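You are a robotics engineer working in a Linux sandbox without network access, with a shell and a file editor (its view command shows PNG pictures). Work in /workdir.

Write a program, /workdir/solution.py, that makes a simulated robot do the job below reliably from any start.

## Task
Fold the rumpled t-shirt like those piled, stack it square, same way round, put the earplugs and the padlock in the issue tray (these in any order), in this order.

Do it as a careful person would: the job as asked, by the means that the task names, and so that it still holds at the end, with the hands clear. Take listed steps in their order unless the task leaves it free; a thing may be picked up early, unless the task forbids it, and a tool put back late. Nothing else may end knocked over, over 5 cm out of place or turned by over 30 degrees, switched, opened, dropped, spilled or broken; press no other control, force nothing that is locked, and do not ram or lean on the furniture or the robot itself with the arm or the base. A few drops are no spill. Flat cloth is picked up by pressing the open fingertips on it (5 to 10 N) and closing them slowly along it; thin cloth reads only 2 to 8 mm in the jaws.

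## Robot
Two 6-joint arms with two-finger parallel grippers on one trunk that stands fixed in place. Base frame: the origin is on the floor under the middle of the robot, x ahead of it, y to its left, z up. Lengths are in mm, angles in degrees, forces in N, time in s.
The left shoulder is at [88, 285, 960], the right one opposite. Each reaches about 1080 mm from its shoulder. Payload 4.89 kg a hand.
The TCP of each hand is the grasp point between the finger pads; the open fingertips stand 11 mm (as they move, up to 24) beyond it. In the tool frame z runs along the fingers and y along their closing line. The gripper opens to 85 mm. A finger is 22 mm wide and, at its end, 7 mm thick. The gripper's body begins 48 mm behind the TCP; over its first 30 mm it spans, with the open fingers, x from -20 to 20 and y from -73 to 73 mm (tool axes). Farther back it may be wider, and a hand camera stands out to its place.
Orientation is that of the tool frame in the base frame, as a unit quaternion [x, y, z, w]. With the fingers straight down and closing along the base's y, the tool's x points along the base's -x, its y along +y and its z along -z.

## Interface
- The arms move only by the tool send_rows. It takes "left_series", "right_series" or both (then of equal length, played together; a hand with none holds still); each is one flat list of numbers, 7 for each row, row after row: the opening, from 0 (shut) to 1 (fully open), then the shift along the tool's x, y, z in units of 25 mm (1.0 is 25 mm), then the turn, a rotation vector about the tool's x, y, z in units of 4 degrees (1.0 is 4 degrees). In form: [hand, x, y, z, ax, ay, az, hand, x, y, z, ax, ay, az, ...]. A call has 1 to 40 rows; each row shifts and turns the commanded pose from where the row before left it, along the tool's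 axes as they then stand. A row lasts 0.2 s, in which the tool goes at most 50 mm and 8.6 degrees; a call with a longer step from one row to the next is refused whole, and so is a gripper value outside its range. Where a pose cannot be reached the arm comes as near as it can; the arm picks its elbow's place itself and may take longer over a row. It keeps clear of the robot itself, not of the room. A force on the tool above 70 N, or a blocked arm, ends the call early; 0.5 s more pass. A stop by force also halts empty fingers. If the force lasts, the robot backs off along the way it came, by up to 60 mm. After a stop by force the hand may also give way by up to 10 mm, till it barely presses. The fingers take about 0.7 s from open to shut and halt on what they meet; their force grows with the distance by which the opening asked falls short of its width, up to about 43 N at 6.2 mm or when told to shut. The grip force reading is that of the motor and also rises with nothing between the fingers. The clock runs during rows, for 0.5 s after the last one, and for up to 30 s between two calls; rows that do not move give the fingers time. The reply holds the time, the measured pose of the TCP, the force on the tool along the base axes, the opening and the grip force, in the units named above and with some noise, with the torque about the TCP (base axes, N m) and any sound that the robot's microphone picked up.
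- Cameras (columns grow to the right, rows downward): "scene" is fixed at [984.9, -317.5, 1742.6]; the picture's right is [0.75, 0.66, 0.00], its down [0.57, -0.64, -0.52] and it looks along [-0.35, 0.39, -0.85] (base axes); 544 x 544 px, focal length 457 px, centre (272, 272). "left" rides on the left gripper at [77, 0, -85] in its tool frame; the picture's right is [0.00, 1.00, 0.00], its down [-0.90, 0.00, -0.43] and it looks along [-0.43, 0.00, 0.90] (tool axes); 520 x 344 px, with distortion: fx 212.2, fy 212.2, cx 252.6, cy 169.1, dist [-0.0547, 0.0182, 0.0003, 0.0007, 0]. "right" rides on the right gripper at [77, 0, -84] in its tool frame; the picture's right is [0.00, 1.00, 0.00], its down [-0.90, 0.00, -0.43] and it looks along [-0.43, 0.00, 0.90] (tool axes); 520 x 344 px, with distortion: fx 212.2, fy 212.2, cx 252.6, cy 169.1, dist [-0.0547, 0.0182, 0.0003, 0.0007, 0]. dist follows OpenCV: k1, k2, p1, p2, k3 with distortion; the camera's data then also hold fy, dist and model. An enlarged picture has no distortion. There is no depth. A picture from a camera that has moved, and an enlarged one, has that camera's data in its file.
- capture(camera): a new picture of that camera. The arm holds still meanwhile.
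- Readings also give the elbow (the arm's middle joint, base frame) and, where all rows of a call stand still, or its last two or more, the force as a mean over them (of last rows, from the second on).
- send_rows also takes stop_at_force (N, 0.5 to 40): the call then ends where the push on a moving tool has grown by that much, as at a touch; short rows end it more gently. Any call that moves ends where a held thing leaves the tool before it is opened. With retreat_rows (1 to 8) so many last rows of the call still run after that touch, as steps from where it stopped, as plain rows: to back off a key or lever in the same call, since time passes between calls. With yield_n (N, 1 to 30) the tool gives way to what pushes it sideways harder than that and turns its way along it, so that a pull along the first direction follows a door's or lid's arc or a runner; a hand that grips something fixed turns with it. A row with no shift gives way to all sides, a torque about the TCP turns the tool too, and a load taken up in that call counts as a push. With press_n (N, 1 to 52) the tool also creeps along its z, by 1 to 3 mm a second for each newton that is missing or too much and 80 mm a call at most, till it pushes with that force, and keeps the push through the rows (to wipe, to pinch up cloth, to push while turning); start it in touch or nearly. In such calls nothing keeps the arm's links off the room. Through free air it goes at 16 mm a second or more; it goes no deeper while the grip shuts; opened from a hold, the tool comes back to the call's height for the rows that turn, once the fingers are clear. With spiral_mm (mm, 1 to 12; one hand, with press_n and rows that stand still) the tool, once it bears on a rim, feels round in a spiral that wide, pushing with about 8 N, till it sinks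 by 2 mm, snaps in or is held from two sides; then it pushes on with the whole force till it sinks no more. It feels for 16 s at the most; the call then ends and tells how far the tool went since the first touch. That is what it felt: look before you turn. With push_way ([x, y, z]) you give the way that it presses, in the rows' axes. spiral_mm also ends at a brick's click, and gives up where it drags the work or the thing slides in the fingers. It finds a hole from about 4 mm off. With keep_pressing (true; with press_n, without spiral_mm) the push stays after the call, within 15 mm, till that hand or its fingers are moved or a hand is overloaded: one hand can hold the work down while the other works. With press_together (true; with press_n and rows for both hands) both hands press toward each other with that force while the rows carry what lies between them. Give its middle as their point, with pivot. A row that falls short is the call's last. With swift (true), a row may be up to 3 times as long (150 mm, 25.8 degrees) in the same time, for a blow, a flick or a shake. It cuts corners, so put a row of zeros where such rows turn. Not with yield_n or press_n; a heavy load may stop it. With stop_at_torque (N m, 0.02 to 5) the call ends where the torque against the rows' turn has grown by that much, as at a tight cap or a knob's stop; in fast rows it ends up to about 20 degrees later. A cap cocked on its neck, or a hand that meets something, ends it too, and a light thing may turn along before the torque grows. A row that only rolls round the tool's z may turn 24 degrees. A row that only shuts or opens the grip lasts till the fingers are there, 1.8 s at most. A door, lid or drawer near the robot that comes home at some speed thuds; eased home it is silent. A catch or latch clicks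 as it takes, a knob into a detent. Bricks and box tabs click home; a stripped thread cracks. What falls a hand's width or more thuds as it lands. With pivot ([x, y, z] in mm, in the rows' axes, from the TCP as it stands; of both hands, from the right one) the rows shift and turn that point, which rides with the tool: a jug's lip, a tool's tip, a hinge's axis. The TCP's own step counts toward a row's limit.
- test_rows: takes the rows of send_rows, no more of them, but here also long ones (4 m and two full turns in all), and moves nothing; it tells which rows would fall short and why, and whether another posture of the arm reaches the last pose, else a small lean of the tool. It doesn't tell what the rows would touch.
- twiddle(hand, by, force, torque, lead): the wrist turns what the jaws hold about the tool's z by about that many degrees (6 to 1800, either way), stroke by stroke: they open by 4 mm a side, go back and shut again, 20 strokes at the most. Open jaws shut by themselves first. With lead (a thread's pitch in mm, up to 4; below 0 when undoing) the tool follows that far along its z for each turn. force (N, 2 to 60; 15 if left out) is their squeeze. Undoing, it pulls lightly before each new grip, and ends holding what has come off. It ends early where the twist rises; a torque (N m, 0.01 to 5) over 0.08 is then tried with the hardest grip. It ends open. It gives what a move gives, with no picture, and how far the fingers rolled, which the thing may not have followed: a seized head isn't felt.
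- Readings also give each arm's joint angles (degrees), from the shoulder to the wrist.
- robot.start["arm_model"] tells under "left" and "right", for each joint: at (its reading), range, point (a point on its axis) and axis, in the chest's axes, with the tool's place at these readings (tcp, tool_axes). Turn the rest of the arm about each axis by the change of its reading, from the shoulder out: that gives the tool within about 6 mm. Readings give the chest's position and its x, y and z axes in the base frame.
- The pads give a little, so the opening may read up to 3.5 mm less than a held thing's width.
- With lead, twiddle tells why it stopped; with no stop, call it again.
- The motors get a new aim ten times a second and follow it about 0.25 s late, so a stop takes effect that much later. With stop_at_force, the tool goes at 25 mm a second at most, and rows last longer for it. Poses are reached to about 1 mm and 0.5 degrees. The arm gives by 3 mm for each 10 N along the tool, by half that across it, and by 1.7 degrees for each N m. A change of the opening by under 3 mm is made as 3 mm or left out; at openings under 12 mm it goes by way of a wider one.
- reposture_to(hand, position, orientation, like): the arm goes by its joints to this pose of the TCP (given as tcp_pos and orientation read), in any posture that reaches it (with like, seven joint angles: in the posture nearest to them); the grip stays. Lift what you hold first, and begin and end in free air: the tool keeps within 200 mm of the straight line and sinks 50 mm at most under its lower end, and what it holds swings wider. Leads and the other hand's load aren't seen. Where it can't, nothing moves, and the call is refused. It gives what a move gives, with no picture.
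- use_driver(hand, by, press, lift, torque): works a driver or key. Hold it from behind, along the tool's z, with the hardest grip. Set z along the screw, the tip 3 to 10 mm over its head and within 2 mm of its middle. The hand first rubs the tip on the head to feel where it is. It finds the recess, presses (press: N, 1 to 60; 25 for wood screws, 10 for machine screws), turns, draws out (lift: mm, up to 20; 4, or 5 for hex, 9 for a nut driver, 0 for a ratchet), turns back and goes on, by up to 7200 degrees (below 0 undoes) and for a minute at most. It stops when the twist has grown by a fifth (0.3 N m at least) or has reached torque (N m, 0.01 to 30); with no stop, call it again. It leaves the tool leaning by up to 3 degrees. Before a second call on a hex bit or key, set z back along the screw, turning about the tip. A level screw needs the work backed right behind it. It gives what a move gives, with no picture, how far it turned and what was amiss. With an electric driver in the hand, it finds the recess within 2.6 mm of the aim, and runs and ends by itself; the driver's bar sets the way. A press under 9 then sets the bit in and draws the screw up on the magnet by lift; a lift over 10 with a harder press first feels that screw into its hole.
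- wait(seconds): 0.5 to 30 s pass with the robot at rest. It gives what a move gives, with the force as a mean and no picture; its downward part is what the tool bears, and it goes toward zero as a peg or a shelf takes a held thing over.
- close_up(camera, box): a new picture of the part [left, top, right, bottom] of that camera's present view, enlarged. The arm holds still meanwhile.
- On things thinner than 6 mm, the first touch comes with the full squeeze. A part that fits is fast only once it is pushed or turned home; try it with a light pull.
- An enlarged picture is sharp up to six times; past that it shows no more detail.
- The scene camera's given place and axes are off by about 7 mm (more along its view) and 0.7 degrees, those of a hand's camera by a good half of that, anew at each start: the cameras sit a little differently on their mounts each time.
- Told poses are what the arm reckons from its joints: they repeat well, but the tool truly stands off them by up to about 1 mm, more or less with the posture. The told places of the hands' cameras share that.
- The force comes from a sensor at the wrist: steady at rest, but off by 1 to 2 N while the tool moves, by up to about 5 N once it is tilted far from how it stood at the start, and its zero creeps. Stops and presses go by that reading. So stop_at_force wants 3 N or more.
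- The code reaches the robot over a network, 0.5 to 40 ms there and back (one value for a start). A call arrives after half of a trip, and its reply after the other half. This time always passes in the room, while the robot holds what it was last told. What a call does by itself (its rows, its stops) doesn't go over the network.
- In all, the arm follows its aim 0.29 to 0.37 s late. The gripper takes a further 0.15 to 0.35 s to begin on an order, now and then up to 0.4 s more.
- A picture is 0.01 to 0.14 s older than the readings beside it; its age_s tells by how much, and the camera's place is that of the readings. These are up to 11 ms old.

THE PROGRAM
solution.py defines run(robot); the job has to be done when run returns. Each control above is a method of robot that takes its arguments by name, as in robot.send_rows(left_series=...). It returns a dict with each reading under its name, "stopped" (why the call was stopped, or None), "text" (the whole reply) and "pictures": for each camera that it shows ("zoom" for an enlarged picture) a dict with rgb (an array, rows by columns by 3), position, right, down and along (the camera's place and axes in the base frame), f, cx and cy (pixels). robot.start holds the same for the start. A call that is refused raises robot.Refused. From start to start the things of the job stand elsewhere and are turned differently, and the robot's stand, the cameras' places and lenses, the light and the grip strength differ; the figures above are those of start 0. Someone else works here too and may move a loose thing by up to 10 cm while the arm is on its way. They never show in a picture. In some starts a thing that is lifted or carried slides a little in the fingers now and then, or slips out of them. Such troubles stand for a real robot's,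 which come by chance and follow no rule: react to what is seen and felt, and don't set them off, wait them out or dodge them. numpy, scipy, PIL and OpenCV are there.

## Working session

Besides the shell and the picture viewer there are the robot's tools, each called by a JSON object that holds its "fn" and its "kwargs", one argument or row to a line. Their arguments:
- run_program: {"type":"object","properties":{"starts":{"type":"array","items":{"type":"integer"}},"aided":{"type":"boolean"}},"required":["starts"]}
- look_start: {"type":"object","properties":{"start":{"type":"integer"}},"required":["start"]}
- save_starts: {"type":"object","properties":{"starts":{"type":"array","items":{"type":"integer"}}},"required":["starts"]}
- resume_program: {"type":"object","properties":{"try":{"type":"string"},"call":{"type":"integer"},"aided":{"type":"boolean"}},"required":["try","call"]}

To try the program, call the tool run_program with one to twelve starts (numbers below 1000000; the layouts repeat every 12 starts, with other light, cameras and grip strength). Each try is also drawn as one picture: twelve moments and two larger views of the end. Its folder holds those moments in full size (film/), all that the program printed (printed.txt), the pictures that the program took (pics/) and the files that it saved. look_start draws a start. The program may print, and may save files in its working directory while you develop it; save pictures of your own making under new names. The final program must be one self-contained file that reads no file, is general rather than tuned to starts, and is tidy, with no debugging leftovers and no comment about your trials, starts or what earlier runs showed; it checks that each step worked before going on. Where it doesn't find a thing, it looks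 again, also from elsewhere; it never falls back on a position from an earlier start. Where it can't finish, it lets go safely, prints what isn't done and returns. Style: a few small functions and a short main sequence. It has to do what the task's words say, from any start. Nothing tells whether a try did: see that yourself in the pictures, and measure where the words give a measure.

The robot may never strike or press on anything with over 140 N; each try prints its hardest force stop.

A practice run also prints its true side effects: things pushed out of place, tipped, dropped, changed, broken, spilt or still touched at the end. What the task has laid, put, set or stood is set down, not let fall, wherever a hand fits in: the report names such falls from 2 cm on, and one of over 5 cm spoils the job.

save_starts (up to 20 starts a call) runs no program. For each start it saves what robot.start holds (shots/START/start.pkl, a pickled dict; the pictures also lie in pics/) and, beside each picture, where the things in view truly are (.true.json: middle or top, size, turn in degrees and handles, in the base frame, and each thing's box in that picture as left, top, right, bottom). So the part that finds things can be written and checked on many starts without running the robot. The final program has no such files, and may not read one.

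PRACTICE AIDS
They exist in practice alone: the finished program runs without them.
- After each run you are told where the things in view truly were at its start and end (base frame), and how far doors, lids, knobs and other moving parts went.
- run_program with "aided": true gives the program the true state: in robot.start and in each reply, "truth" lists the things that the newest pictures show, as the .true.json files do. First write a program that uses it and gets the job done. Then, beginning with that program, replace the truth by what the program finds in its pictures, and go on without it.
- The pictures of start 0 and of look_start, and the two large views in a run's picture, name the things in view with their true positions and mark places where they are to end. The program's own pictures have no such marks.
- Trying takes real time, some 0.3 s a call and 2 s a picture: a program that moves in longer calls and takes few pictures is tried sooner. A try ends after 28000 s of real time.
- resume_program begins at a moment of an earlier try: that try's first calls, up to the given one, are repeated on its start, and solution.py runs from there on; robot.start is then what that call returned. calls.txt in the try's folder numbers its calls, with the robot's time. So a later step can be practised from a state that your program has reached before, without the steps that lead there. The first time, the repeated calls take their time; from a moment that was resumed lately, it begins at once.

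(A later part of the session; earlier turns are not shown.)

View /workdir/pics/t.png

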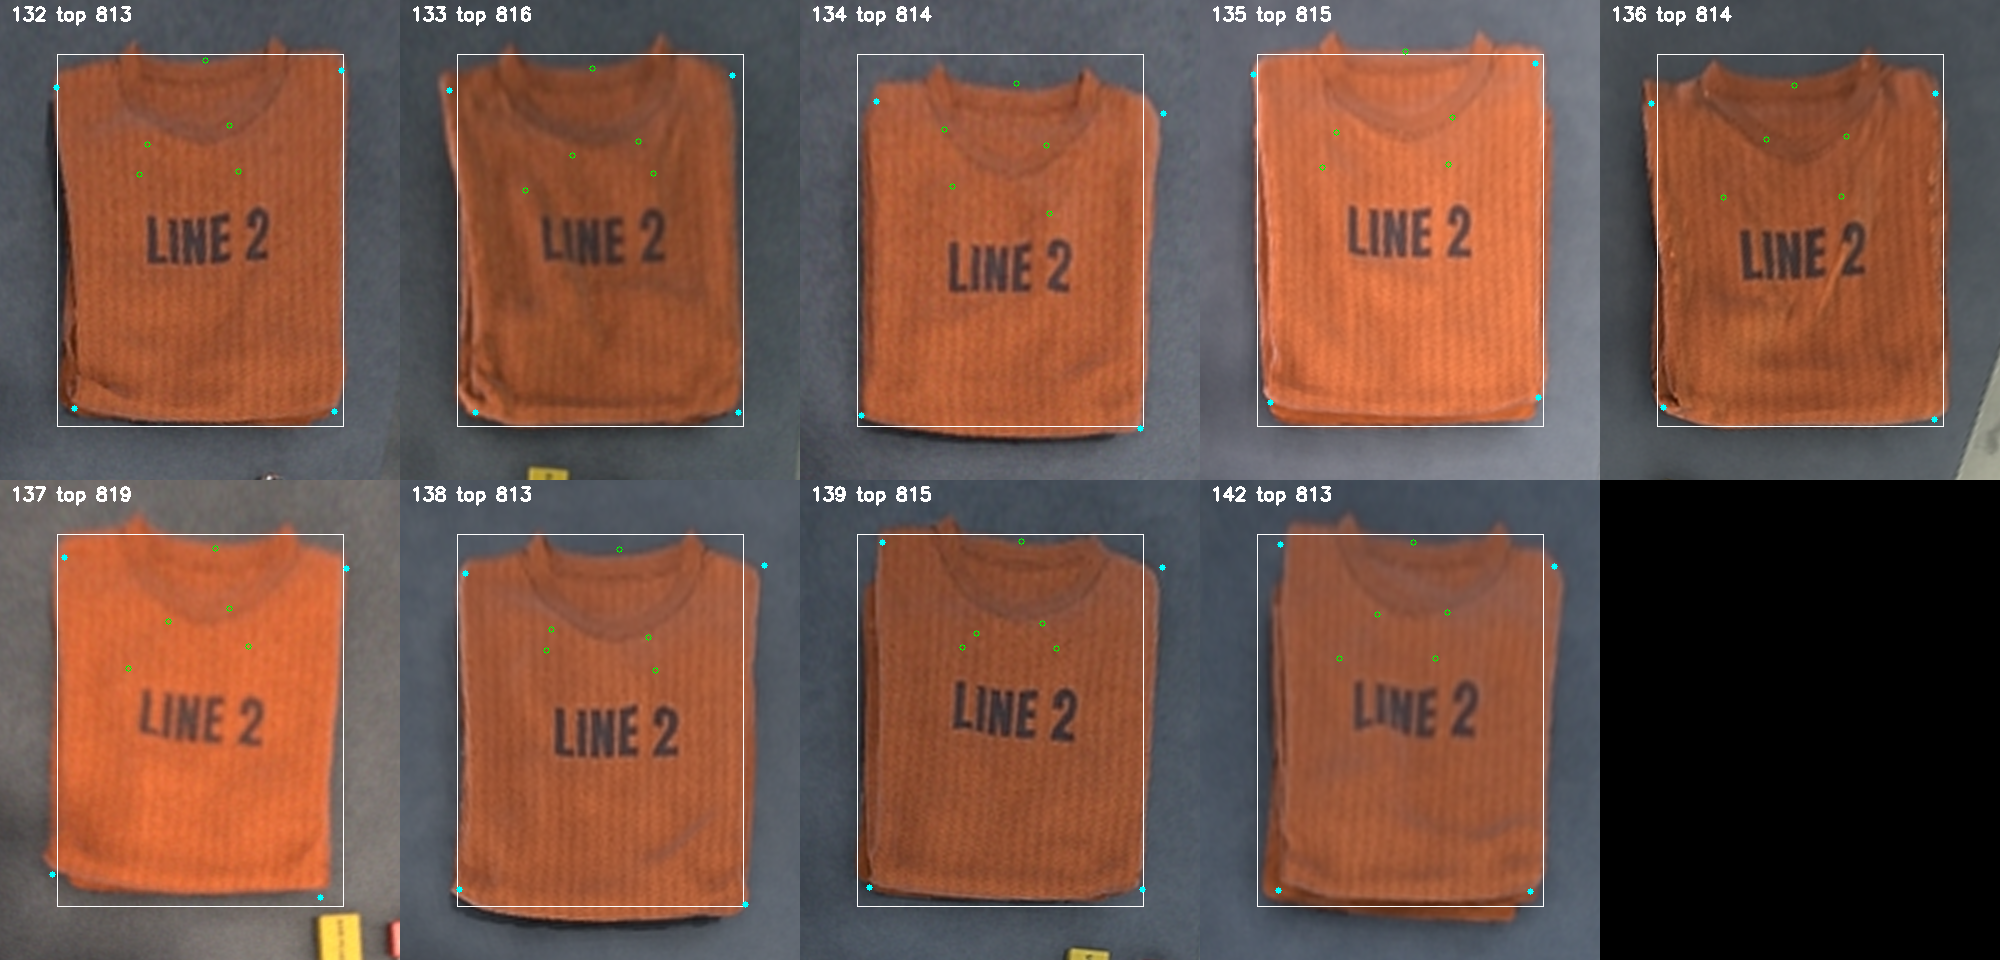

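```bash
cd /workdir; python3 dev/st.py 028 laid:0,laid:1,laid:2 3 1.6 141,133,132 540,1200,-420,520; ls runs/028_start141/pics | tr '\n' ' '; ls runs/028_start141/film runs/028_start143/film; ls runs/028_start143/pics | tr '\n' ' '
```

```text
000_left.json 000_left.png 000_right.json 000_right.png 000_scene.json 000_scene.png 002_left.json 002_left.png 003_right.json 003_right.png 005_left.json 005_left.png 006_right.json 006_right.png 009_left.json 009_left.png 010_right.json 010_right.png 012_left.json 012_left.png 013_right.json 013_right.png 015_left.json 015_left.png 016_right.json 016_right.png 019_left.json 019_left.png 020_right.json 020_right.png 022_left.json 022_left.png 023_right.json 023_right.png 025_right.json 025_right.png 028_right.json 028_right.png 040_left.json 040_left.png 041_right.json 041_right.png 043_left.json 043_left.png 044_right.json 044_right.png 046_right.json 046_right.png 049_right.json 049_right.png 061_left.json 061_left.png 062_right.json 062_right.png 072_left.json 072_left.png 073_right.json 073_right.png 076_left.json 076_left.png 077_right.json 077_right.png 084_left.json 084_left.png 085_right.json 085_right.png 087_left.json 087_left.png 088_right.json 088_right.png 096_right.json 096_right.png 105_scene.json 105_scene.png 111_left.json 111_left.png 112_right.json 112_right.png 113_scene.json 113_scene.png 121_left.json 121_left.png 122_right.json 122_right.png 123_scene.json 123_scene.png 135_left.json 135_left.png 136_right.json 136_right.png 137_scene.json 137_scene.png 151_left.json 151_left.png 152_right.json 152_right.png 153_scene.json 153_scene.png 165_left.json 165_left.png 166_right.json 166_right.png 167_scene.json 167_scene.png 178_left.json 178_left.png 179_right.json 179_right.png 180_scene.json 180_scene.png 193_left.json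 193_left.png 194_right.json 194_right.png 204_left.json 204_left.png 205_right.json 205_right.png 207_left.json 207_left.png 208_right.json 208_right.png 217_left.json 217_left.png 218_right.json 218_right.png 227_left.json 227_left.png 228_right.json 228_right.png 230_left.json 230_left.png 231_right.json 231_right.png 233_left.json 233_left.png 234_right.json 234_right.png 236_left.json 236_left.png 237_right.json 237_right.png 239_right.json 239_right.png 241_right.json 241_right.png 251_left.json 251_left.png 252_right.json 252_right.png 254_left.json 254_left.png 255_right.json 255_right.png 257_left.json 257_left.png 258_right.json 258_right.png 261_left.json 261_left.png 262_right.json 262_right.png 264_left.json 264_left.png 265_right.json 265_right.png 267_right.json 267_right.png 269_right.json 269_right.png 279_left.json 279_left.png 280_right.json 280_right.png 282_left.json 282_left.png 283_right.json 283_right.png 285_left.json 285_left.png 286_right.json 286_right.png 295_left.json 295_left.png 296_right.json 296_right.png 298_left.json 298_left.png 299_right.json 299_right.png runs/028_start141/film:
00_0s.png
01_24s.png
02_47s.png
03_77s.png
04_103s.png
05_131s.png
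06_153s.png
07_189s.png
08_227s.png
09_282s.png
10_353s.png
11_420s.png

runs/028_start143/film:
00_0s.png
01_17s.png
02_43s.png
03_62s.png
04_82s.png
05_109s.png
06_138s.png
07_173s.png
08_207s.png
09_248s.png
10_310s.png
11_345s.png
000_left.json 000_left.png 000_right.json 000_right.png 000_scene.json 000_scene.png 002_left.json 002_left.png 003_right.json 003_right.png 005_left.json 005_left.png 006_right.json 006_right.png 009_left.json 009_left.png 010_right.json 010_right.png 012_left.json 012_left.png 013_right.json 013_right.png 015_left.json 015_left.png 016_right.json 016_right.png 018_left.json 018_left.png 019_right.json 019_right.png 022_left.json 022_left.png 023_right.json 023_right.png 025_right.json 025_right.png 027_right.json 027_right.png 039_left.json 039_left.png 040_right.json 040_right.png 042_left.json 042_left.png 043_right.json 043_right.png 046_right.json 046_right.png 048_right.json 048_right.png 060_left.json 060_left.png 061_right.json 061_right.png 071_left.json 071_left.png 072_right.json 072_right.png 074_left.json 074_left.png 075_right.json 075_right.png 082_left.json 082_left.png 083_right.json 083_right.png 089_left.json 089_left.png 090_right.json 090_right.png 093_left.json 093_left.png 094_right.json 094_right.png 102_right.json 102_right.png 122_left.json 122_left.png 123_right.json 123_right.png 146_left.json 146_left.png 147_right.json 147_right.png 156_left.json 156_left.png 157_right.json 157_right.png 166_left.json 166_left.png 167_right.json 167_right.png 177_left.json 177_left.png 178_right.json 178_right.png 180_left.json 180_left.png 181_right.json 181_right.png 183_left.json 183_left.png 184_right.json 184_right.png 186_left.json 186_left.png 187_right.json 187_right.png 189_right.json 189_right.png 191_right.json 191_right.png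 201_left.json 201_left.png 202_right.json 202_right.png 205_left.json 205_left.png 206_right.json 206_right.png 208_left.json 208_left.png 209_right.json 209_right.png 211_left.json 211_left.png 212_right.json 212_right.png 214_left.json 214_left.png 215_right.json 215_right.png 224_left.json 224_left.png 225_right.json 225_right.png 229_left.json 229_left.png 230_right.json 230_right.png 239_left.json 239_left.png 240_right.json 240_right.png 242_left.json 242_left.png 243_right.json 243_right.png 245_left.json 245_left.png 246_right.json 246_right.png 248_left.json 248_left.png 249_right.json 249_right.png 251_left.json 251_left.png 252_right.json 252_right.png 255_left.json 255_left.png 256_right.json 256_right.png 264_left.json 264_left.png 265_right.json 265_right.png 270_left.json 270_left.png 271_right.json 271_right.png 
```

View /workdir/pics/t.png

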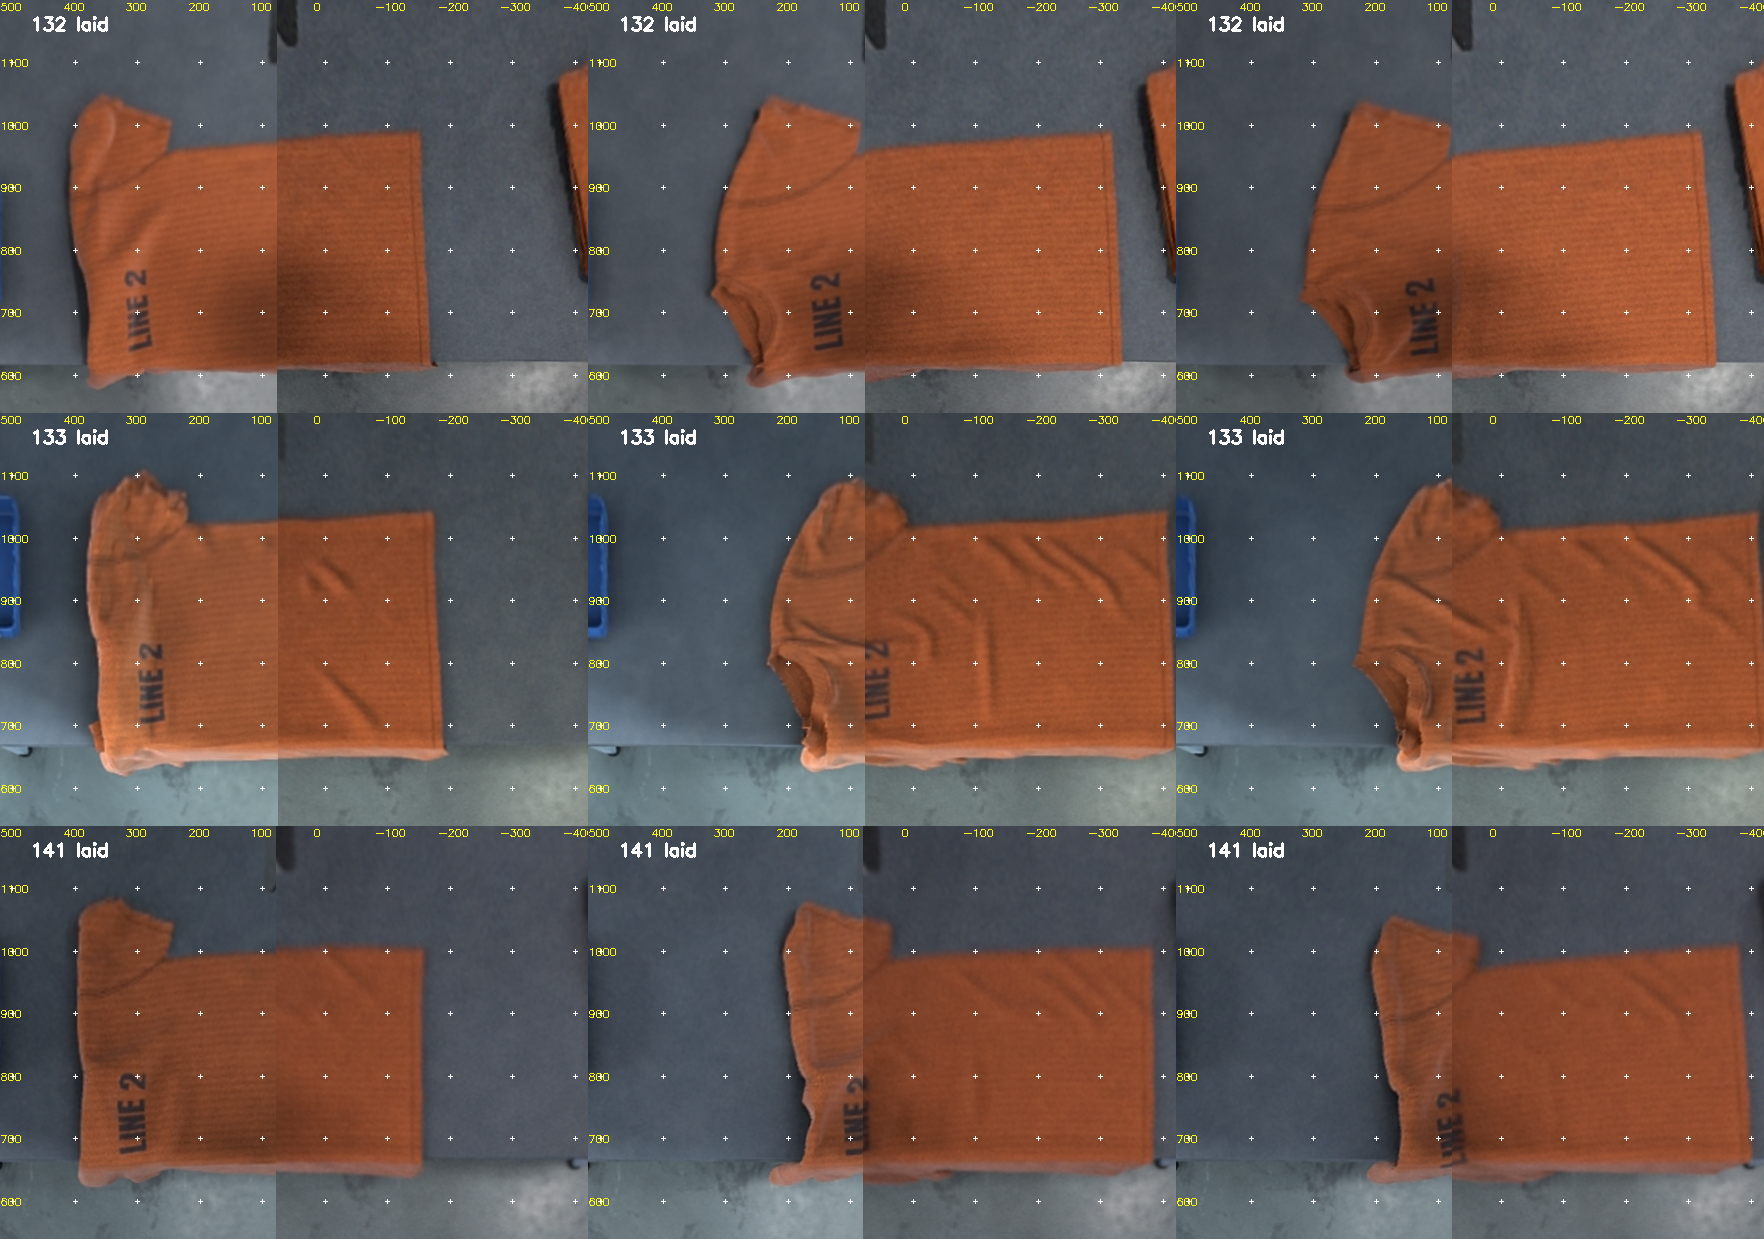

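```bash
cd /workdir && wc -l src/* && cat src/a_geo.py src/b_see.py
```

```text
   97 src/a_geo.py
  153 src/b_see.py
  175 src/c_move.py
  214 src/d_things.py
  227 src/e_shirt.py
   63 src/z_dev.py
  929 total
"""Fold a rumpled t-shirt, stack it on the pile, and put the earplugs and the padlock in the tray."""
import re
from contextlib import suppress
from typing import NamedTuple

import cv2
import numpy as np
from scipy import ndimage
from scipy.spatial.transform import Rotation as Rot

HANDS = ("left", "right")
SIDES = {"left": 1, "right": -1}
TABLE = 740.0  # height of the table top
TABLE_LENGTH = 1400
TIP = 22  # from the TCP to the tips of the shut fingers
DOWN = Rot.from_quat([0, 1, 0, 0])


class Failed(Exception):
    """A step could not be done."""


def expect(what, value, low, high):
    if not low <= value <= high:
        raise Failed(f"{what} is {value:.0f} mm, not {low:.0f} to {high:.0f}")


# ---------------------------------------------------------------- geometry

def vec(*parts):
    return np.hstack(parts).astype(float)


def size(v):
    return float(np.linalg.norm(v))


def way(degrees):
    return vec(np.cos(np.radians(degrees)), np.sin(np.radians(degrees)))


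def angle(v):
    return float(np.degrees(np.arctan2(v[1], v[0])))


def wrap(degrees, period=180):
    return (degrees + period / 2) % period - period / 2


class Box(NamedTuple):
    """A rectangle on the table; its length lies along yaw."""
    centre: np.ndarray
    yaw: float
    length: float
    width: float

    def at(self, along, across=0.0):
        return self.centre + along * way(self.yaw) + across * way(self.yaw + 90)

    def corners(self):
        return np.array([self.at(a * self.length / 2, b * self.width / 2) for a in (-1, 1) for b in (-1, 1)])

    def local(self, points):
        return (points - self.centre) @ np.array([way(self.yaw), way(self.yaw + 90)]).T


def tilting(tilt, toward):
    return Rot.from_rotvec(np.radians(np.array(tilt))[..., None] * vec(way(toward - 90), 0))


def aim(yaw=0.0, tilt=0.0, toward=None):
    """Fingers down and closing across yaw, their tips tilted toward a direction."""
    return tilting(tilt, yaw if toward is None else toward) * Rot.from_euler("z", yaw, degrees=True) * DOWN


def arm_root(hand):
    return vec(60, 420 if hand == "left" else -420, 960)


def heading(hand, point):
    return angle(point[:2] - arm_root(hand)[:2])


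def leaned(hand, point, turn, toward=None):
    """The turn, tilted just as far as the arm needs to reach the point."""
    turns = tilting(np.arange(86.0), heading(hand, point) if toward is None else toward) * turn
    fingers = turns.apply([0, 0, 1])
    wrist = point - 242 * fingers - arm_root(hand)
    swing = np.arctan2(wrist[:, 1], wrist[:, 0])
    swing += np.sign(arm_root(hand)[1]) * np.arcsin(134 / np.hypot(wrist[:, 0], wrist[:, 1]))
    normal = np.stack([-np.sin(swing), np.cos(swing), 0 * swing], 1)
    link = np.cross(fingers, normal)
    wrist -= 100 * link / np.linalg.norm(link, axis=1, keepdims=True)
    stretch = np.sqrt((wrist ** 2).sum(1) - (wrist * normal).sum(1) ** 2)
    return turns[int(np.argmin(np.maximum(stretch, 795)))]


# ---------------------------------------------------------------- seeing

CELL = 2
GRID = np.stack(np.meshgrid(np.arange(440, 1400, CELL), np.arange(-900, 960, CELL), indexing="ij"), -1).astype(float)
X, Y = GRID[..., 0], GRID[..., 1]


def balanced(rgb):
    """The colours without the camera's cast: what is nearly grey becomes grey."""
    rgb = rgb.astype(np.float32) + 1
    red, blue = rgb[..., 0], rgb[..., 2]
    greys = rgb[(red < 1.3 * blue) & (blue < 1.8 * red) & (red > 40) & (rgb.max(2) < 245)]
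    return rgb / np.median(greys / greys.mean(1, keepdims=True), axis=0) if len(greys) > 500 else rgb


def top_view(picture, z):
    """The picture laid onto the level plane at height z; zero where it does not see."""
    rays = np.dstack([GRID, np.full_like(X, z)]) - picture["position"]
    depth = np.maximum(rays @ picture["along"], 1)
    x, y = rays @ picture["right"] / depth, rays @ picture["down"] / depth
    if picture.get("dist") is not None:
        k1, k2, p1, p2, k3 = picture["dist"]
        r2 = np.minimum(x * x + y * y, 4)
        k = 1 + k1 * r2 + k2 * r2 ** 2 + k3 * r2 ** 3
        x, y = x * k + 2 * p1 * x * y + p2 * (r2 + 2 * x * x), y * k + p1 * (r2 + 2 * y * y) + 2 * p2 * x * y
    column = picture["cx"] - 0.5 + picture["f"] * x
    row = picture["cy"] - 0.5 + picture.get("fy", picture["f"]) * y
    return cv2.remap(balanced(picture["rgb"]), column.astype(np.float32), row.astype(np.float32), cv2.INTER_LINEAR)


def mosaic(pictures, z):
    """One top view in which each place is taken from the camera nearest to it."""
    views = np.array([top_view(p, z) for p in pictures], np.float32)
    nearest = np.argmin([abs(Y - p["position"][1]) for p in pictures], axis=0)
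    return cv2.GaussianBlur(np.take_along_axis(views, nearest[None, ..., None], 0)[0], (0, 0), 0.8)


def coloured(view, colour):
    red, green, blue = np.moveaxis(view, 2, 0)
    if colour == "blue":
        return (blue - red > 0.3 * blue + 4) & (blue - green > 0.15 * blue)
    low, high, least = {"red": (-0.4, 0.19, 0.16), "orange": (0.2, 0.52, 0.42), "yellow": (0.6, 1.15, 0.3)}[colour]
    warmth = red - blue
    return (warmth > least * red + 6) & (green - blue > low * warmth) & (green - blue < high * warmth)


def blobs(mask, least):
    """The patches of the mask that cover at least so many mm2, largest first."""
    labels, _ = ndimage.label(ndimage.binary_opening(mask, iterations=2))
    areas = np.bincount(labels.ravel())[1:] * CELL ** 2
    return [ndimage.binary_fill_holes(labels == i + 1) for i in np.argsort(-areas) if areas[i] >= least]


def box_of(mask, near=0.0):
    """The least rectangle round the mask, with the yaw of its longer side taken close to near."""
    centre, (a, b), yaw = cv2.minAreaRect(GRID[mask].astype(np.float32))
    return Box(vec(centre), near + wrap(yaw + 90 * (b > a) - near), max(a, b) + CELL, min(a, b) + CELL)


def spanning(mask, box):
    """The box, its two ends moved to those of the mask."""
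    low, high = np.percentile(box.local(GRID[mask])[:, 0], (0.3, 99.7))
    return box._replace(centre=box.at((low + high) / 2), length=high - low + 2 * CELL)


def strip_of(mask):
    """The rectangle of folded cloth that lies lengthwise to the left, judged by its long sides."""
    columns = np.flatnonzero(mask.any(0) & (Y[0] > Y[mask].min() + 40) & (Y[0] < Y[mask].max() - 70))
    near, far = np.array([X[mask[:, j], j][[0, -1]] for j in columns]).T
    slope, middle = np.polyfit(Y[0, columns], (near + far) / 2, 1)
    return spanning(mask, Box(vec(middle, 0), angle((slope, 1)), 0, np.median(far - near) + CELL))


def long_axis(mask):
    """The mask's middle and the direction, to the left, in which it is longest."""
    axis = np.linalg.eigh(np.cov(GRID[mask].T))[1][:, 1]
    return Box(GRID[mask].mean(0), angle(axis) % 180, 0, 0)


def step_strength(pictures, axis, region):
    """For each place along an axis, how clear a straight step between greys crosses the region there."""
    view = mosaic(pictures, TABLE)
    grey = (view.min(2) > 0) & (view.max(2) < 1.45 * view.min(2))
    region = region & ndimage.binary_erosion(grey, iterations=8)
    slope = ndimage.gaussian_filter(np.gradient(np.log(view + 10), axis=axis), (1 + 4 * axis, 5 - 4 * axis, 0))
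    strength = (np.sqrt(np.linalg.norm(slope, axis=2)) * region).sum(1 - axis) / np.maximum(region.sum(1 - axis), 60)
    return np.maximum(strength - ndimage.percentile_filter(strength, 35, 25), 0)


def find_table(pictures, scene, pile):
    """The x of the table's front edge and the y of its right end, which lie just beyond the pile."""
    xs, ys, (near, right) = X[:, 0], Y[0], pile.corners().min(0)
    roughly = ndimage.maximum_filter(step_strength([scene], 0, abs(Y) < 550), 21)
    front = xs[np.argmax(step_strength(pictures, 0, abs(Y) < 550) * roughly * (xs < near))]
    steps = ndimage.gaussian_filter1d(np.sqrt(step_strength(pictures, 1, (X > front + 10) & (X < front + 330))), 3)
    apart = TABLE_LENGTH // CELL
    return float(front), float(ys[np.argmax((steps[:-apart] + steps[apart:]) * (abs(ys[:-apart] - right + 100) < 70))])


def find_pile(pictures, last=None, region=True, z=TABLE + 24):
    """The pile's outline, its yaw toward the collar: the squarest patch of cloth, or that nearest its last place."""
    patches = blobs(coloured(mosaic(pictures, z), "orange") & region, 60000)
    boxes = [box_of(patch, last.yaw if last else 0) for patch in patches]
    fills = [patch.sum() * CELL ** 2 / (box.length * box.width) for patch, box in zip(patches, boxes)]
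    boxes = [(size(box.centre - last.centre) if last else -fill, box) for box, fill in zip(boxes, fills) if fill > 0.78]
    return min(boxes, key=lambda pair: pair[0])[1] if boxes else None


def find_tray(pictures):
    patches = blobs(coloured(mosaic(pictures, TABLE + 30), "blue") & (X < 1200), 12000)
    return next((box for box in map(box_of, patches) if 170 < box.length < 250 and 120 < box.width < 200), None)


def find_item(pictures, colour, region):
    """The outline of the thing of that colour, its length toward the padlock's shackle."""
    view = mosaic(pictures, TABLE + 20)
    for cloth in blobs(coloured(view, "orange"), 20000):
        region = region & ~cloth
    patches = blobs(ndimage.binary_closing(coloured(view, colour), iterations=2) & region, 500)
    box = next((box for box in map(box_of, patches) if box.length < 90 and box.width > 17), None)
    if box is None or colour != "red":
        return box
    grey = np.log(mosaic(pictures, TABLE + 11).mean(2) + 10)
    bare = (view.min(2) > 0) & ~ndimage.binary_dilation(view[..., 0] > 1.4 * view[..., 2], iterations=3)
    busy = np.hypot(*np.gradient(grey)) * bare

    def shackle(turn):
        along, across = np.moveaxis(box._replace(yaw=box.yaw + turn).local(GRID), 2, 0)
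        return np.percentile(busy[(along > 26) & (along < 54) & (abs(across) < 17)], 60)

    return box._replace(yaw=box.yaw + max((0, 90, 180, 270), key=shackle))


def ends(mask, point, direction):
    """The two ends of the longest stretch of a line that lies in the mask."""
    steps = np.arange(-900.0, 900.0)
    cells = (point + steps[:, None] * direction - GRID[0, 0]) / CELL
    labels, count = ndimage.label(ndimage.binary_closing(ndimage.map_coordinates(mask, cells.T, order=0), np.ones(25)))
    if not count:
        raise Failed("the shirt is not where it was laid")
    steps = steps[labels == 1 + np.argmax(np.bincount(labels)[1:])]
    return point + steps[0] * direction, point + steps[-1] * direction


def far_edge(mask, low, high):
    """A point on the mask's far edge between two y, and the edge's direction to the left."""
    points = np.array([(X[mask[:, j], j].max() + 1, Y[0, j]) for j in np.flatnonzero(mask.any(0)) if low < Y[0, j] < high])
    if len(points) < 60:
        raise Failed("the shirt shows no straight edge")
    dx, dy, x, y = cv2.fitLine(points.astype(np.float32), cv2.DIST_WELSCH, 5, 0.01, 0.01).ravel()
    return vec(x, y), vec(dx, dy) * np.sign(dy)
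```

```bash
cd /workdir && cat src/c_move.py src/d_things.py
```

```text
# ---------------------------------------------------------------- moving

class Pose(NamedTuple):
    """What is left out stays as it is."""
    point: np.ndarray = None
    turn: Rot = None
    opening: float = None


def between(a, b, share):
    turn = a.turn * Rot.from_rotvec((a.turn.inv() * b.turn).as_rotvec() * share)
    return Pose(a.point + (b.point - a.point) * share, turn, a.opening + (b.opening - a.opening) * share)


def resampled(paths, step):
    """The hands' paths cut into rows of at most step mm, in time with each other."""
    rows = {hand: path[:1] for hand, path in paths.items()}
    for leg in zip(*(zip(path, path[1:]) for path in paths.values())):
        count = max(max(size(b.point - a.point) / step, np.degrees((a.turn.inv() * b.turn).magnitude()) / 8.4, 1) for a, b in leg)
        count = int(np.ceil(count - 1e-6))
        for hand, (a, b) in zip(paths, leg):
            rows[hand] += [between(a, b, i / count) for i in range(1, count + 1)]
    return rows


def smoothed(path, span):
    path = path[:1] * (span - 1) + path + path[-1:] * (span - 1)
    windows = (zip(*path[i:i + span]) for i in range(len(path) - span + 1))
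    return [Pose(np.mean(points, 0), Rot.concatenate(turns).mean(), openings[-1]) for points, turns, openings in windows]


class Arms:
    """Moves the hands through poses in the base frame."""

    def __init__(self, robot):
        self.robot, self.reply = robot, robot.start
        self.pose = {hand: Pose(opening=min(1.0, self.width(hand) / 85)) for hand in HANDS}
        self.wanted = {}  # each hand's turn before it was leaned for reach
        self.sync(HANDS)

    def width(self, hand):
        return self.reply[hand + "_gripper_width"]

    def at(self, hand):
        return self.pose[hand].point

    def tip(self, hand):
        return self.at(hand) + self.pose[hand].turn.apply([0, 0, TIP])

    def sync(self, hands):
        for hand in hands:
            self.wanted[hand] = Rot.from_quat(self.reply[hand + "_orientation"])
            self.pose[hand] = Pose(vec(self.reply[hand + "_tcp_pos"]), self.wanted[hand], self.pose[hand].opening)

    def play(self, paths, **options):
        """Sends the poses as rows; tells whether a touch that was asked for ended them."""
        carrying = any(not any(pose.opening for pose in [self.pose[hand], *path]) for hand, path in paths.items())
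        for first in range(0, max(map(len, paths.values())), 40):
            series = {}
            for hand, path in paths.items():
                rows = []
                for pose in path[first:first + 40]:
                    back = self.pose[hand].turn.inv()
                    rows += [pose.opening, *back.apply(pose.point - self.at(hand)) / 25, *(back * pose.turn).as_rotvec(degrees=True) / 4]
                    self.pose[hand] = pose
                series[hand + "_series"] = [float(number) for number in rows]
            self.reply = self.robot.send_rows(**series, **options)
            note_reply(self.reply, options)  #dev
            stopped = self.reply["stopped"]
            short = max(size(self.at(hand) - self.reply[hand + "_tcp_pos"]) for hand in paths) > 18
            if stopped or short or "press_n" in options:
                self.sync(paths)
            if stopped and "left the tool" in stopped and not carrying:
                done = first + int(re.search(r"row (\d+)", stopped)[1]) - 1
                rest = resampled({hand: [self.pose[hand]] + path[done:] for hand, path in paths.items()}, 49)
                return self.play(rest, **options)  # the fingers only came off something they rested on
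            if stopped and "stop_at_force" in options:
                return True
            if stopped or (short and "press_n" not in options):
                raise Failed(stopped or "a pose is out of reach")
        return False

    def go(self, step=48, smooth=1, tips=False, **options):
        """Takes left= and right=, a pose or a list of them, of the TCP or else the fingertips; step is the mm to a row."""
        paths, offset = {}, vec(0, 0, TIP * tips)
        for hand in [hand for hand in HANDS if hand in options]:
            goals = options.pop(hand)
            path = [Pose(self.tip(hand) if tips else self.at(hand), self.wanted[hand], self.pose[hand].opening)]
            for goal in goals if isinstance(goals, list) else [goals]:
                path.append(Pose(*(old if new is None else new for old, new in zip(path[-1], goal))))
            paths[hand], self.wanted[hand] = path, path[-1].turn
        for hand, path in resampled(paths, step).items():
            rows = [row._replace(turn=leaned(hand, row.point + offset, row.turn)) for row in smoothed(path, smooth)[1:]]
            paths[hand] = [self.pose[hand]] + [row._replace(point=row.point - row.turn.apply(offset)) for row in rows]
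        return self.play({hand: path[1:] for hand, path in resampled(paths, 49).items()}, **options)

    def shift(self, step=48, **options):
        """Like go, but left= and right= are shifts from where the hands are."""
        return self.go(step, **{key: Pose(self.at(key) + value) if key in HANDS else value for key, value in options.items()})

    def lower(self, hand, z, force=4):
        """Lowers the hand to z; tells whether it touched something on the way."""
        return self.go(5, stop_at_force=force, **{hand: Pose(vec(self.at(hand)[:2], z))})

    def release(self, hands=HANDS, opening=0.4, rise=70):
        self.go(**{hand: Pose(opening=opening) for hand in hands})
        self.shift(25, **{hand: vec(0, 0, rise) for hand in hands})

    def capture(self, hand):
        reply = self.robot.capture(camera=hand)
        note_reply(reply)  #dev
        return reply["pictures"][hand]

    def look(self, left=330, right=-330):
        """Pictures of the table from above, taken at these y."""
        places = {"left": left, "right": right}
        clear = {hand: np.maximum(self.at(hand), (0, least, TABLE + 150)) for hand, least in zip(HANDS, (-150, -900))}
        self.go(**{hand: [Pose(clear[hand]), Pose(vec(690, y, TABLE + 515), aim(0, 5), 1)] for hand, y in places.items()})
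        self.sync(HANDS)
        return [self.capture(hand) for hand in HANDS]

    def search(self, find, what, left=330, right=-330):
        """Looks, from other places too, until find gives something."""
        for aside in (0, 120, -120):
            found = find(self.look(left + aside, right + aside))
            if found is not None:
                return found
        raise Failed(f"{what} cannot be seen")

    def pinch(self, spots, opening=0.5, slide=(0, 0), above=24, again=3, least=1.7, inward=0, tries=2):
        """Presses the open fingertips on the cloth and shuts them; spots gives each hand a place, a yaw and a tilt."""
        turns = {hand: leaned(hand, vec(place, TABLE + above + TIP), aim(yaw, tilt), yaw) for hand, (place, yaw, tilt) in spots.items()}
        self.go(tips=True, **{hand: [Pose(vec(place, TABLE + z), turns[hand], opening) for z in (110, above)] for hand, (place, *_) in spots.items()})
        for hand in spots:
            self.lower(hand, TABLE + 8)
        note(self, "touch")  #dev
        shares = [(1 / 3, opening), (2 / 3, opening), (1, opening)] * bool(np.any(slide)) + [(1, 0)]
        self.play({hand: [Pose(self.at(hand) + share * vec(slide, 0), self.pose[hand].turn, wide) for share, wide in shares]
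                   for hand in spots}, press_n=7)
        note(self, "shut")  #dev
        for _ in range(again):  # fingers that halted early on the cloth shut fully the next time
            slack = [hand for hand in spots if self.reply[hand + "_gripper_force"] < 13]
            if slack:
                self.play({hand: [self.pose[hand]._replace(opening=wide) for wide in (0.12, 0)] for hand in slack})
                note(self, "again")  #dev
        thin = {hand: (self.tip(hand)[:2] - SIDES[hand] * inward * way(yaw), yaw, tilt)
                for hand, (_, yaw, tilt) in spots.items() if self.width(hand) < least}
        if thin and tries:  # the fingers missed the lower layers
            self.release(thin, opening + 0.15, 20)
            self.pinch(thin, opening + 0.15, above=above, again=again, least=least, inward=inward, tries=tries - 1)
        self.check_hold(spots)

    def drag(self, places, shift, top, force):
        """Presses the open fingertips on what lies at that height and draws it along."""
        self.go(**{hand: [Pose(vec(place, top + 120), aim(), 1), Pose(vec(place, top + 35))] for hand, place in places.items()})
        if not all(self.lower(hand, top - 10) for hand in places):
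            raise Failed("there is nothing under the fingers")
        count = int(size(shift) / 16) + 1
        self.play({hand: [self.pose[hand]._replace(point=self.at(hand) + vec(shift, 0) * max(i, 0) / count) for i in range(-2, count + 1)]
                   for hand in places}, press_n=force)
        note(self, "dragged")  #dev

    def check_hold(self, hands=HANDS, least=1.0):
        for hand in hands:
            if self.width(hand) < least:
                raise Failed(f"the {hand} hand holds nothing")

    def stretch(self, most=44):
        """Pulls the cloth between the hands taut, each hand going so far at most; returns its length."""
        out = self.at("left") - self.at("right")
        out /= size(out)
        self.shift(4, left=most * out, right=-most * out, stop_at_force=4)
        note(self, "taut")  #dev
        self.check_hold()
        return size(self.at("left") - self.at("right"))
# ---------------------------------------------------------------- the rigid things

ITEMS = {"earplugs": "yellow", "padlock": "red"}
PILE_HEIGHT = 39
SIDE_GRIP = 28  # from the pile's middle toward its lower end


def tried(times, step, bench, *arguments):
    """Does the step again where it fails, letting go in between."""
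    for left in reversed(range(times)):
        try:
            return step(bench, *arguments)
        except Failed as trouble:
            note(bench.arms, f"FAILED {step.__name__}: {trouble}")  #dev
            let_go(bench)
            if not left:
                raise


def let_go(bench):
    """Sets what the hands hold down on the table, opens them and lifts them clear."""
    arms = bench.arms
    holding = [hand for hand in HANDS if not arms.pose[hand].opening and arms.width(hand) > 1]
    with suppress(Failed):
        if any(arms.at(hand)[0] < bench.front or arms.at(hand)[2] > TABLE + 160 for hand in holding):
            inward = vec(max(0, bench.front + 200 - min(arms.at(hand)[0] for hand in holding)), 0)
            arms.go(30, **{hand: [Pose(vec(arms.at(hand)[:2] + inward, z)) for z in (max(arms.at(hand)[2], TABLE + 90), TABLE + 90)]
                           for hand in holding})
        for hand in holding:
            arms.lower(hand, TABLE + 30)
    arms.go(**{hand: Pose(opening=min(1, max(arms.pose[hand].opening, arms.width(hand) / 85 + 0.2, 0.4))) for hand in HANDS})
    arms.go(25, **{hand: Pose(vec(arms.at(hand)[:2], max(arms.at(hand)[2], TABLE + 120))) for hand in HANDS})


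class Bench:
    """The table, where the pile and the tray belong, and where the work is done."""

    def __init__(self, arms):
        self.arms = arms
        self.pile = self.pile_home = arms.search(find_pile, "the pile")
        self.front, self.end = find_table(arms.look(), arms.robot.start["pictures"]["scene"], self.pile)
        self.tray = self.tray_home = arms.search(find_tray, "the tray", 470)
        self.hem = float(np.clip(self.end + 520, -190, -160))  # y at which the shirt's hem is first laid
        self.folded = None  # outline of the shirt once both sides are folded in
        self.pile_edge = TABLE + 24  # height at which the pile shows its outline
        self.top = (X > self.front - 10) & (X < 1300) & (Y > self.end - 130) & (Y < self.end + TABLE_LENGTH + 30)

    def see_tray(self):
        self.tray = self.arms.search(find_tray, "the tray", np.clip(self.tray.centre[1], 10, 560))
        return self.tray

    def item(self, name):
        return self.arms.search(lambda pictures: find_item(pictures, ITEMS[name], self.top), "the " + name)

    def see_pile(self, region=True):
        y = min(self.pile.centre[1], -60)
        self.pile = self.arms.search(lambda pictures: find_pile(pictures, self.pile, region & self.top, self.pile_edge),
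                                     "the pile", 380, y)
        note(self.arms, f"pile {self.pile}")  #dev
        return self.pile

    def shirt(self, z=TABLE + 4, left=380, right=-160):
        """The mask of the cloth on the table that is not the pile."""
        along, across = np.moveaxis(abs(self.pile.local(GRID)), 2, 0)
        free = self.top & (X > self.front + 4) & ((along > self.pile.length / 2 + 20) | (across > self.pile.width / 2 + 14))
        return self.arms.search(lambda pictures: next(iter(blobs(coloured(mosaic(pictures, z), "orange") & free, 30000)), None),
                                "the shirt", left, right)


def slide_tray(bench, goal, near=18):
    """Takes the tray by its left wall and slides it to the goal."""
    arms = bench.arms
    for _ in range(3):
        tray = bench.see_tray()
        note(arms, f"tray {tray} goal {goal}")  #dev
        if size(tray.centre - goal.centre) < near and abs(tray.yaw - goal.yaw) < near / 2:
            return tray
        wall = min(tray.width, bench.tray_home.width) / 2 - 5
        arms.go(left=[Pose(vec(tray.at(0, wall), TABLE + 150), aim(tray.yaw), 0.45), Pose(vec(tray.at(0, wall), TABLE + 68))])
        if not arms.lower("left", TABLE + 37):
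            arms.go(left=Pose(opening=0))
            note(arms, "tray gripped")  #dev
            arms.go(28, 3, left=Pose(vec(goal.at(0, wall), TABLE + 38), aim(goal.yaw)))
            bench.tray = goal
        arms.release(["left"], 0.35)
    raise Failed("the tray does not go to its place")


def move_item(bench, name, goal, yaw, floor=TABLE):
    """Carries the item low over the table and sets it down with its length along yaw."""
    arms, item = bench.arms, bench.item(name)
    for height in (190, 130, 130, 130):
        turn = 60 + wrap(item.yaw - 60)
        arms.go(right=Pose(vec(item.centre, TABLE + height), aim(turn), 0.75))
        seen = find_item([arms.capture("right")], ITEMS[name], bench.top)
        note(arms, f"{name} {item} seen {seen}")  #dev
        settled = seen is not None and height < 190 and size(seen.centre - item.centre) < 8 and abs(wrap(seen.yaw - item.yaw)) < 15
        item = seen or bench.item(name)
        if settled:
            break
    turn += wrap(item.yaw - turn)
    arms.go(right=[Pose(vec(item.centre, TABLE + 100), aim(turn), 0.75), Pose(vec(item.centre, TABLE + 50))])
    if arms.lower("right", TABLE + 27, 6):
        raise Failed(f"the fingers met something at the {name}")
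    arms.go(right=Pose(opening=0))
    note(arms, "gripped")  #dev
    arms.check_hold(["right"], 15)
    arms.go(36, 2, right=[Pose(vec(item.centre, TABLE + 72)), Pose(vec(goal, TABLE + 72), aim(yaw))])
    arms.check_hold(["right"], 15)
    arms.lower("right", floor + 26)
    note(arms, "set down")  #dev
    arms.release(["right"], arms.width("right") / 85 + 0.18)


def park_items(bench):
    """Sets the items by the front edge at the right, clear of the shirt and of the pile's ways."""
    names = sorted(ITEMS, key=lambda name: bench.item(name).centre[1])
    for name, y in zip(names, (0, 74)):
        item, goal = bench.item(name), vec(bench.front + 38, max(bench.end + 44, -555) + y)
        if size(item.centre - goal) > 22 or abs(wrap(item.yaw, 90)) > 20:
            tried(4, move_item, bench, name, goal, 0)


def drag_pile(bench, goal):
    """Presses on the pile and drags it, without turning it, until its middle is at the goal."""
    arms = bench.arms
    for _ in range(3):
        pile = bench.see_pile()
        shift = goal - pile.centre
        if size(shift) < 18:
            return
        arms.drag({"right": pile.at(min(-30, 930 - pile.centre[0]))}, shift, TABLE + PILE_HEIGHT, 10)
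        bench.pile = pile._replace(centre=goal)
    raise Failed("the pile does not follow")


def turn_pile(bench, goal, force, tilt=0):
    """Holds the pile between the hands by its long sides and slides it to the goal, a Box."""
    arms, pile, half = bench.arms, bench.pile, bench.pile_home.width / 2

    def beside(box, hand, across, z=33):
        ducking = 22 * max(0, way(box.yaw)[1]) ** 2 * (hand == "left")  # keeps the left wrist from under the right arm
        point = vec(box.at(-SIDE_GRIP, SIDES[hand] * across), TABLE + z)
        turn = tilting(ducking, -90) * aim(box.yaw - 90, tilt, box.yaw - 90 * SIDES[hand])
        return Pose(point, leaned(hand, point, turn), 0.3)

    arms.go(**{hand: [beside(pile, hand, half + 45, z) for z in (150, 90)] for hand in HANDS})
    if arms.go(5, stop_at_force=5, **{hand: beside(pile, hand, half + 45) for hand in HANDS}):
        raise Failed("the fingers met something beside the pile")
    arms.go(20, **{hand: beside(pile, hand, half + 15) for hand in HANDS})
    arms.play({hand: [arms.pose[hand]] * 12 for hand in HANDS}, press_n=force, press_together=True)
    note(arms, "squeezed")  #dev
    held = size(arms.at("left") - arms.at("right")) / 2
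    if abs(held - half - 5) > 20:
        raise Failed("the pile is not between the hands")
    start = (arms.at("left") + arms.at("right"))[:2] / 2 + SIDE_GRIP * way(pile.yaw)
    path = [Box(start + (share, share ** 3) * (goal.centre - start), pile.yaw + share * (goal.yaw - pile.yaw), 0, 0)
            for share in (1 - np.cos(np.linspace(0, np.pi, 35)[1:])) / 2]
    rows = resampled({hand: [arms.pose[hand]] + [beside(box, hand, held) for box in path] for hand in HANDS}, 49)
    arms.play({hand: rows[hand][1:] for hand in HANDS}, press_n=force, press_together=True)
    note(arms, "turned")  #dev
    bench.pile = pile._replace(centre=goal.centre, yaw=goal.yaw)
    arms.go(30, **{hand: [beside(goal, hand, held + out, z) for out, z in ((14, 35), (28, 120))] for hand in HANDS})


def push_pile(bench, goal):
    """Pushes the pile by its sides, first across and then along, until its middle is at the goal."""
    arms, home = bench.arms, bench.pile_home
    for _ in range(8):
        seen = bench.see_pile()
        pile = seen._replace(centre=seen.at(8))  # the raised fold of the top shirt draws the outline toward it
        along, across = pile.local(goal)
        truth('back', 'shirt', 'pile', 'pile0')  #dev
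        if abs(across) > 20 or along < -30:
            normal, depth, margin = pile.yaw + np.copysign(90, across), seen.width, seen.width - home.width
            distance = np.clip(abs(across), 60 * (along < -30), 180)
        elif along > 25:
            normal, depth, margin, distance = pile.yaw, seen.length, seen.length - home.length, along
        else:
            return
        slant = np.clip(wrap(angle(goal - pile.centre) - normal, 360), -20, 20)
        toward = way(normal + slant) / np.cos(np.radians(slant))
        start, stroke = pile.centre - (depth / 2 + 34) * toward, (distance + 23 + margin / 2) * toward
        turn = leaned("right", vec(start + stroke, TABLE + 20), leaned("right", vec(start, TABLE + 20), aim(normal, 10)))
        arms.go(right=[Pose(vec(start, TABLE + z), turn, 0.7) for z in (150, 85)])
        arms.lower("right", TABLE + 10)
        note(arms, "push touch")  #dev
        if arms.tip("right")[2] < TABLE + 34:
            arms.shift(right=vec(0, 0, 4))
            arms.shift(14, right=vec(stroke, 0))
            note(arms, "pushed")  #dev
            arms.shift(right=vec(-15 * toward, 0))
            bench.pile = pile._replace(centre=pile.centre + distance * toward)
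    raise Failed("the pile does not go back to its place")


def fill_tray(bench):
    """Brings the tray within the right hand's reach, sets both items in it and takes it back."""
    arms = bench.arms
    near = vec(bench.front + 120, max(10, bench.pile.corners()[:, 1].max() + 105))
    try:
        slide_tray(bench, bench.tray_home._replace(centre=near, yaw=0), 35)
        for name, along in zip(ITEMS, (45, -45)):
            for _ in range(4):
                tray = bench.see_tray()
                if (abs(tray.local(bench.item(name).centre)) < (tray.length / 2 - 15, tray.width / 2 - 15)).all():
                    break
                tried(4, move_item, bench, name, tray.at(along), tray.yaw + 90, TABLE + 4)
            else:
                raise Failed(f"the {name} did not stay in the tray")
    finally:
        slide_tray(bench, bench.tray_home)
```

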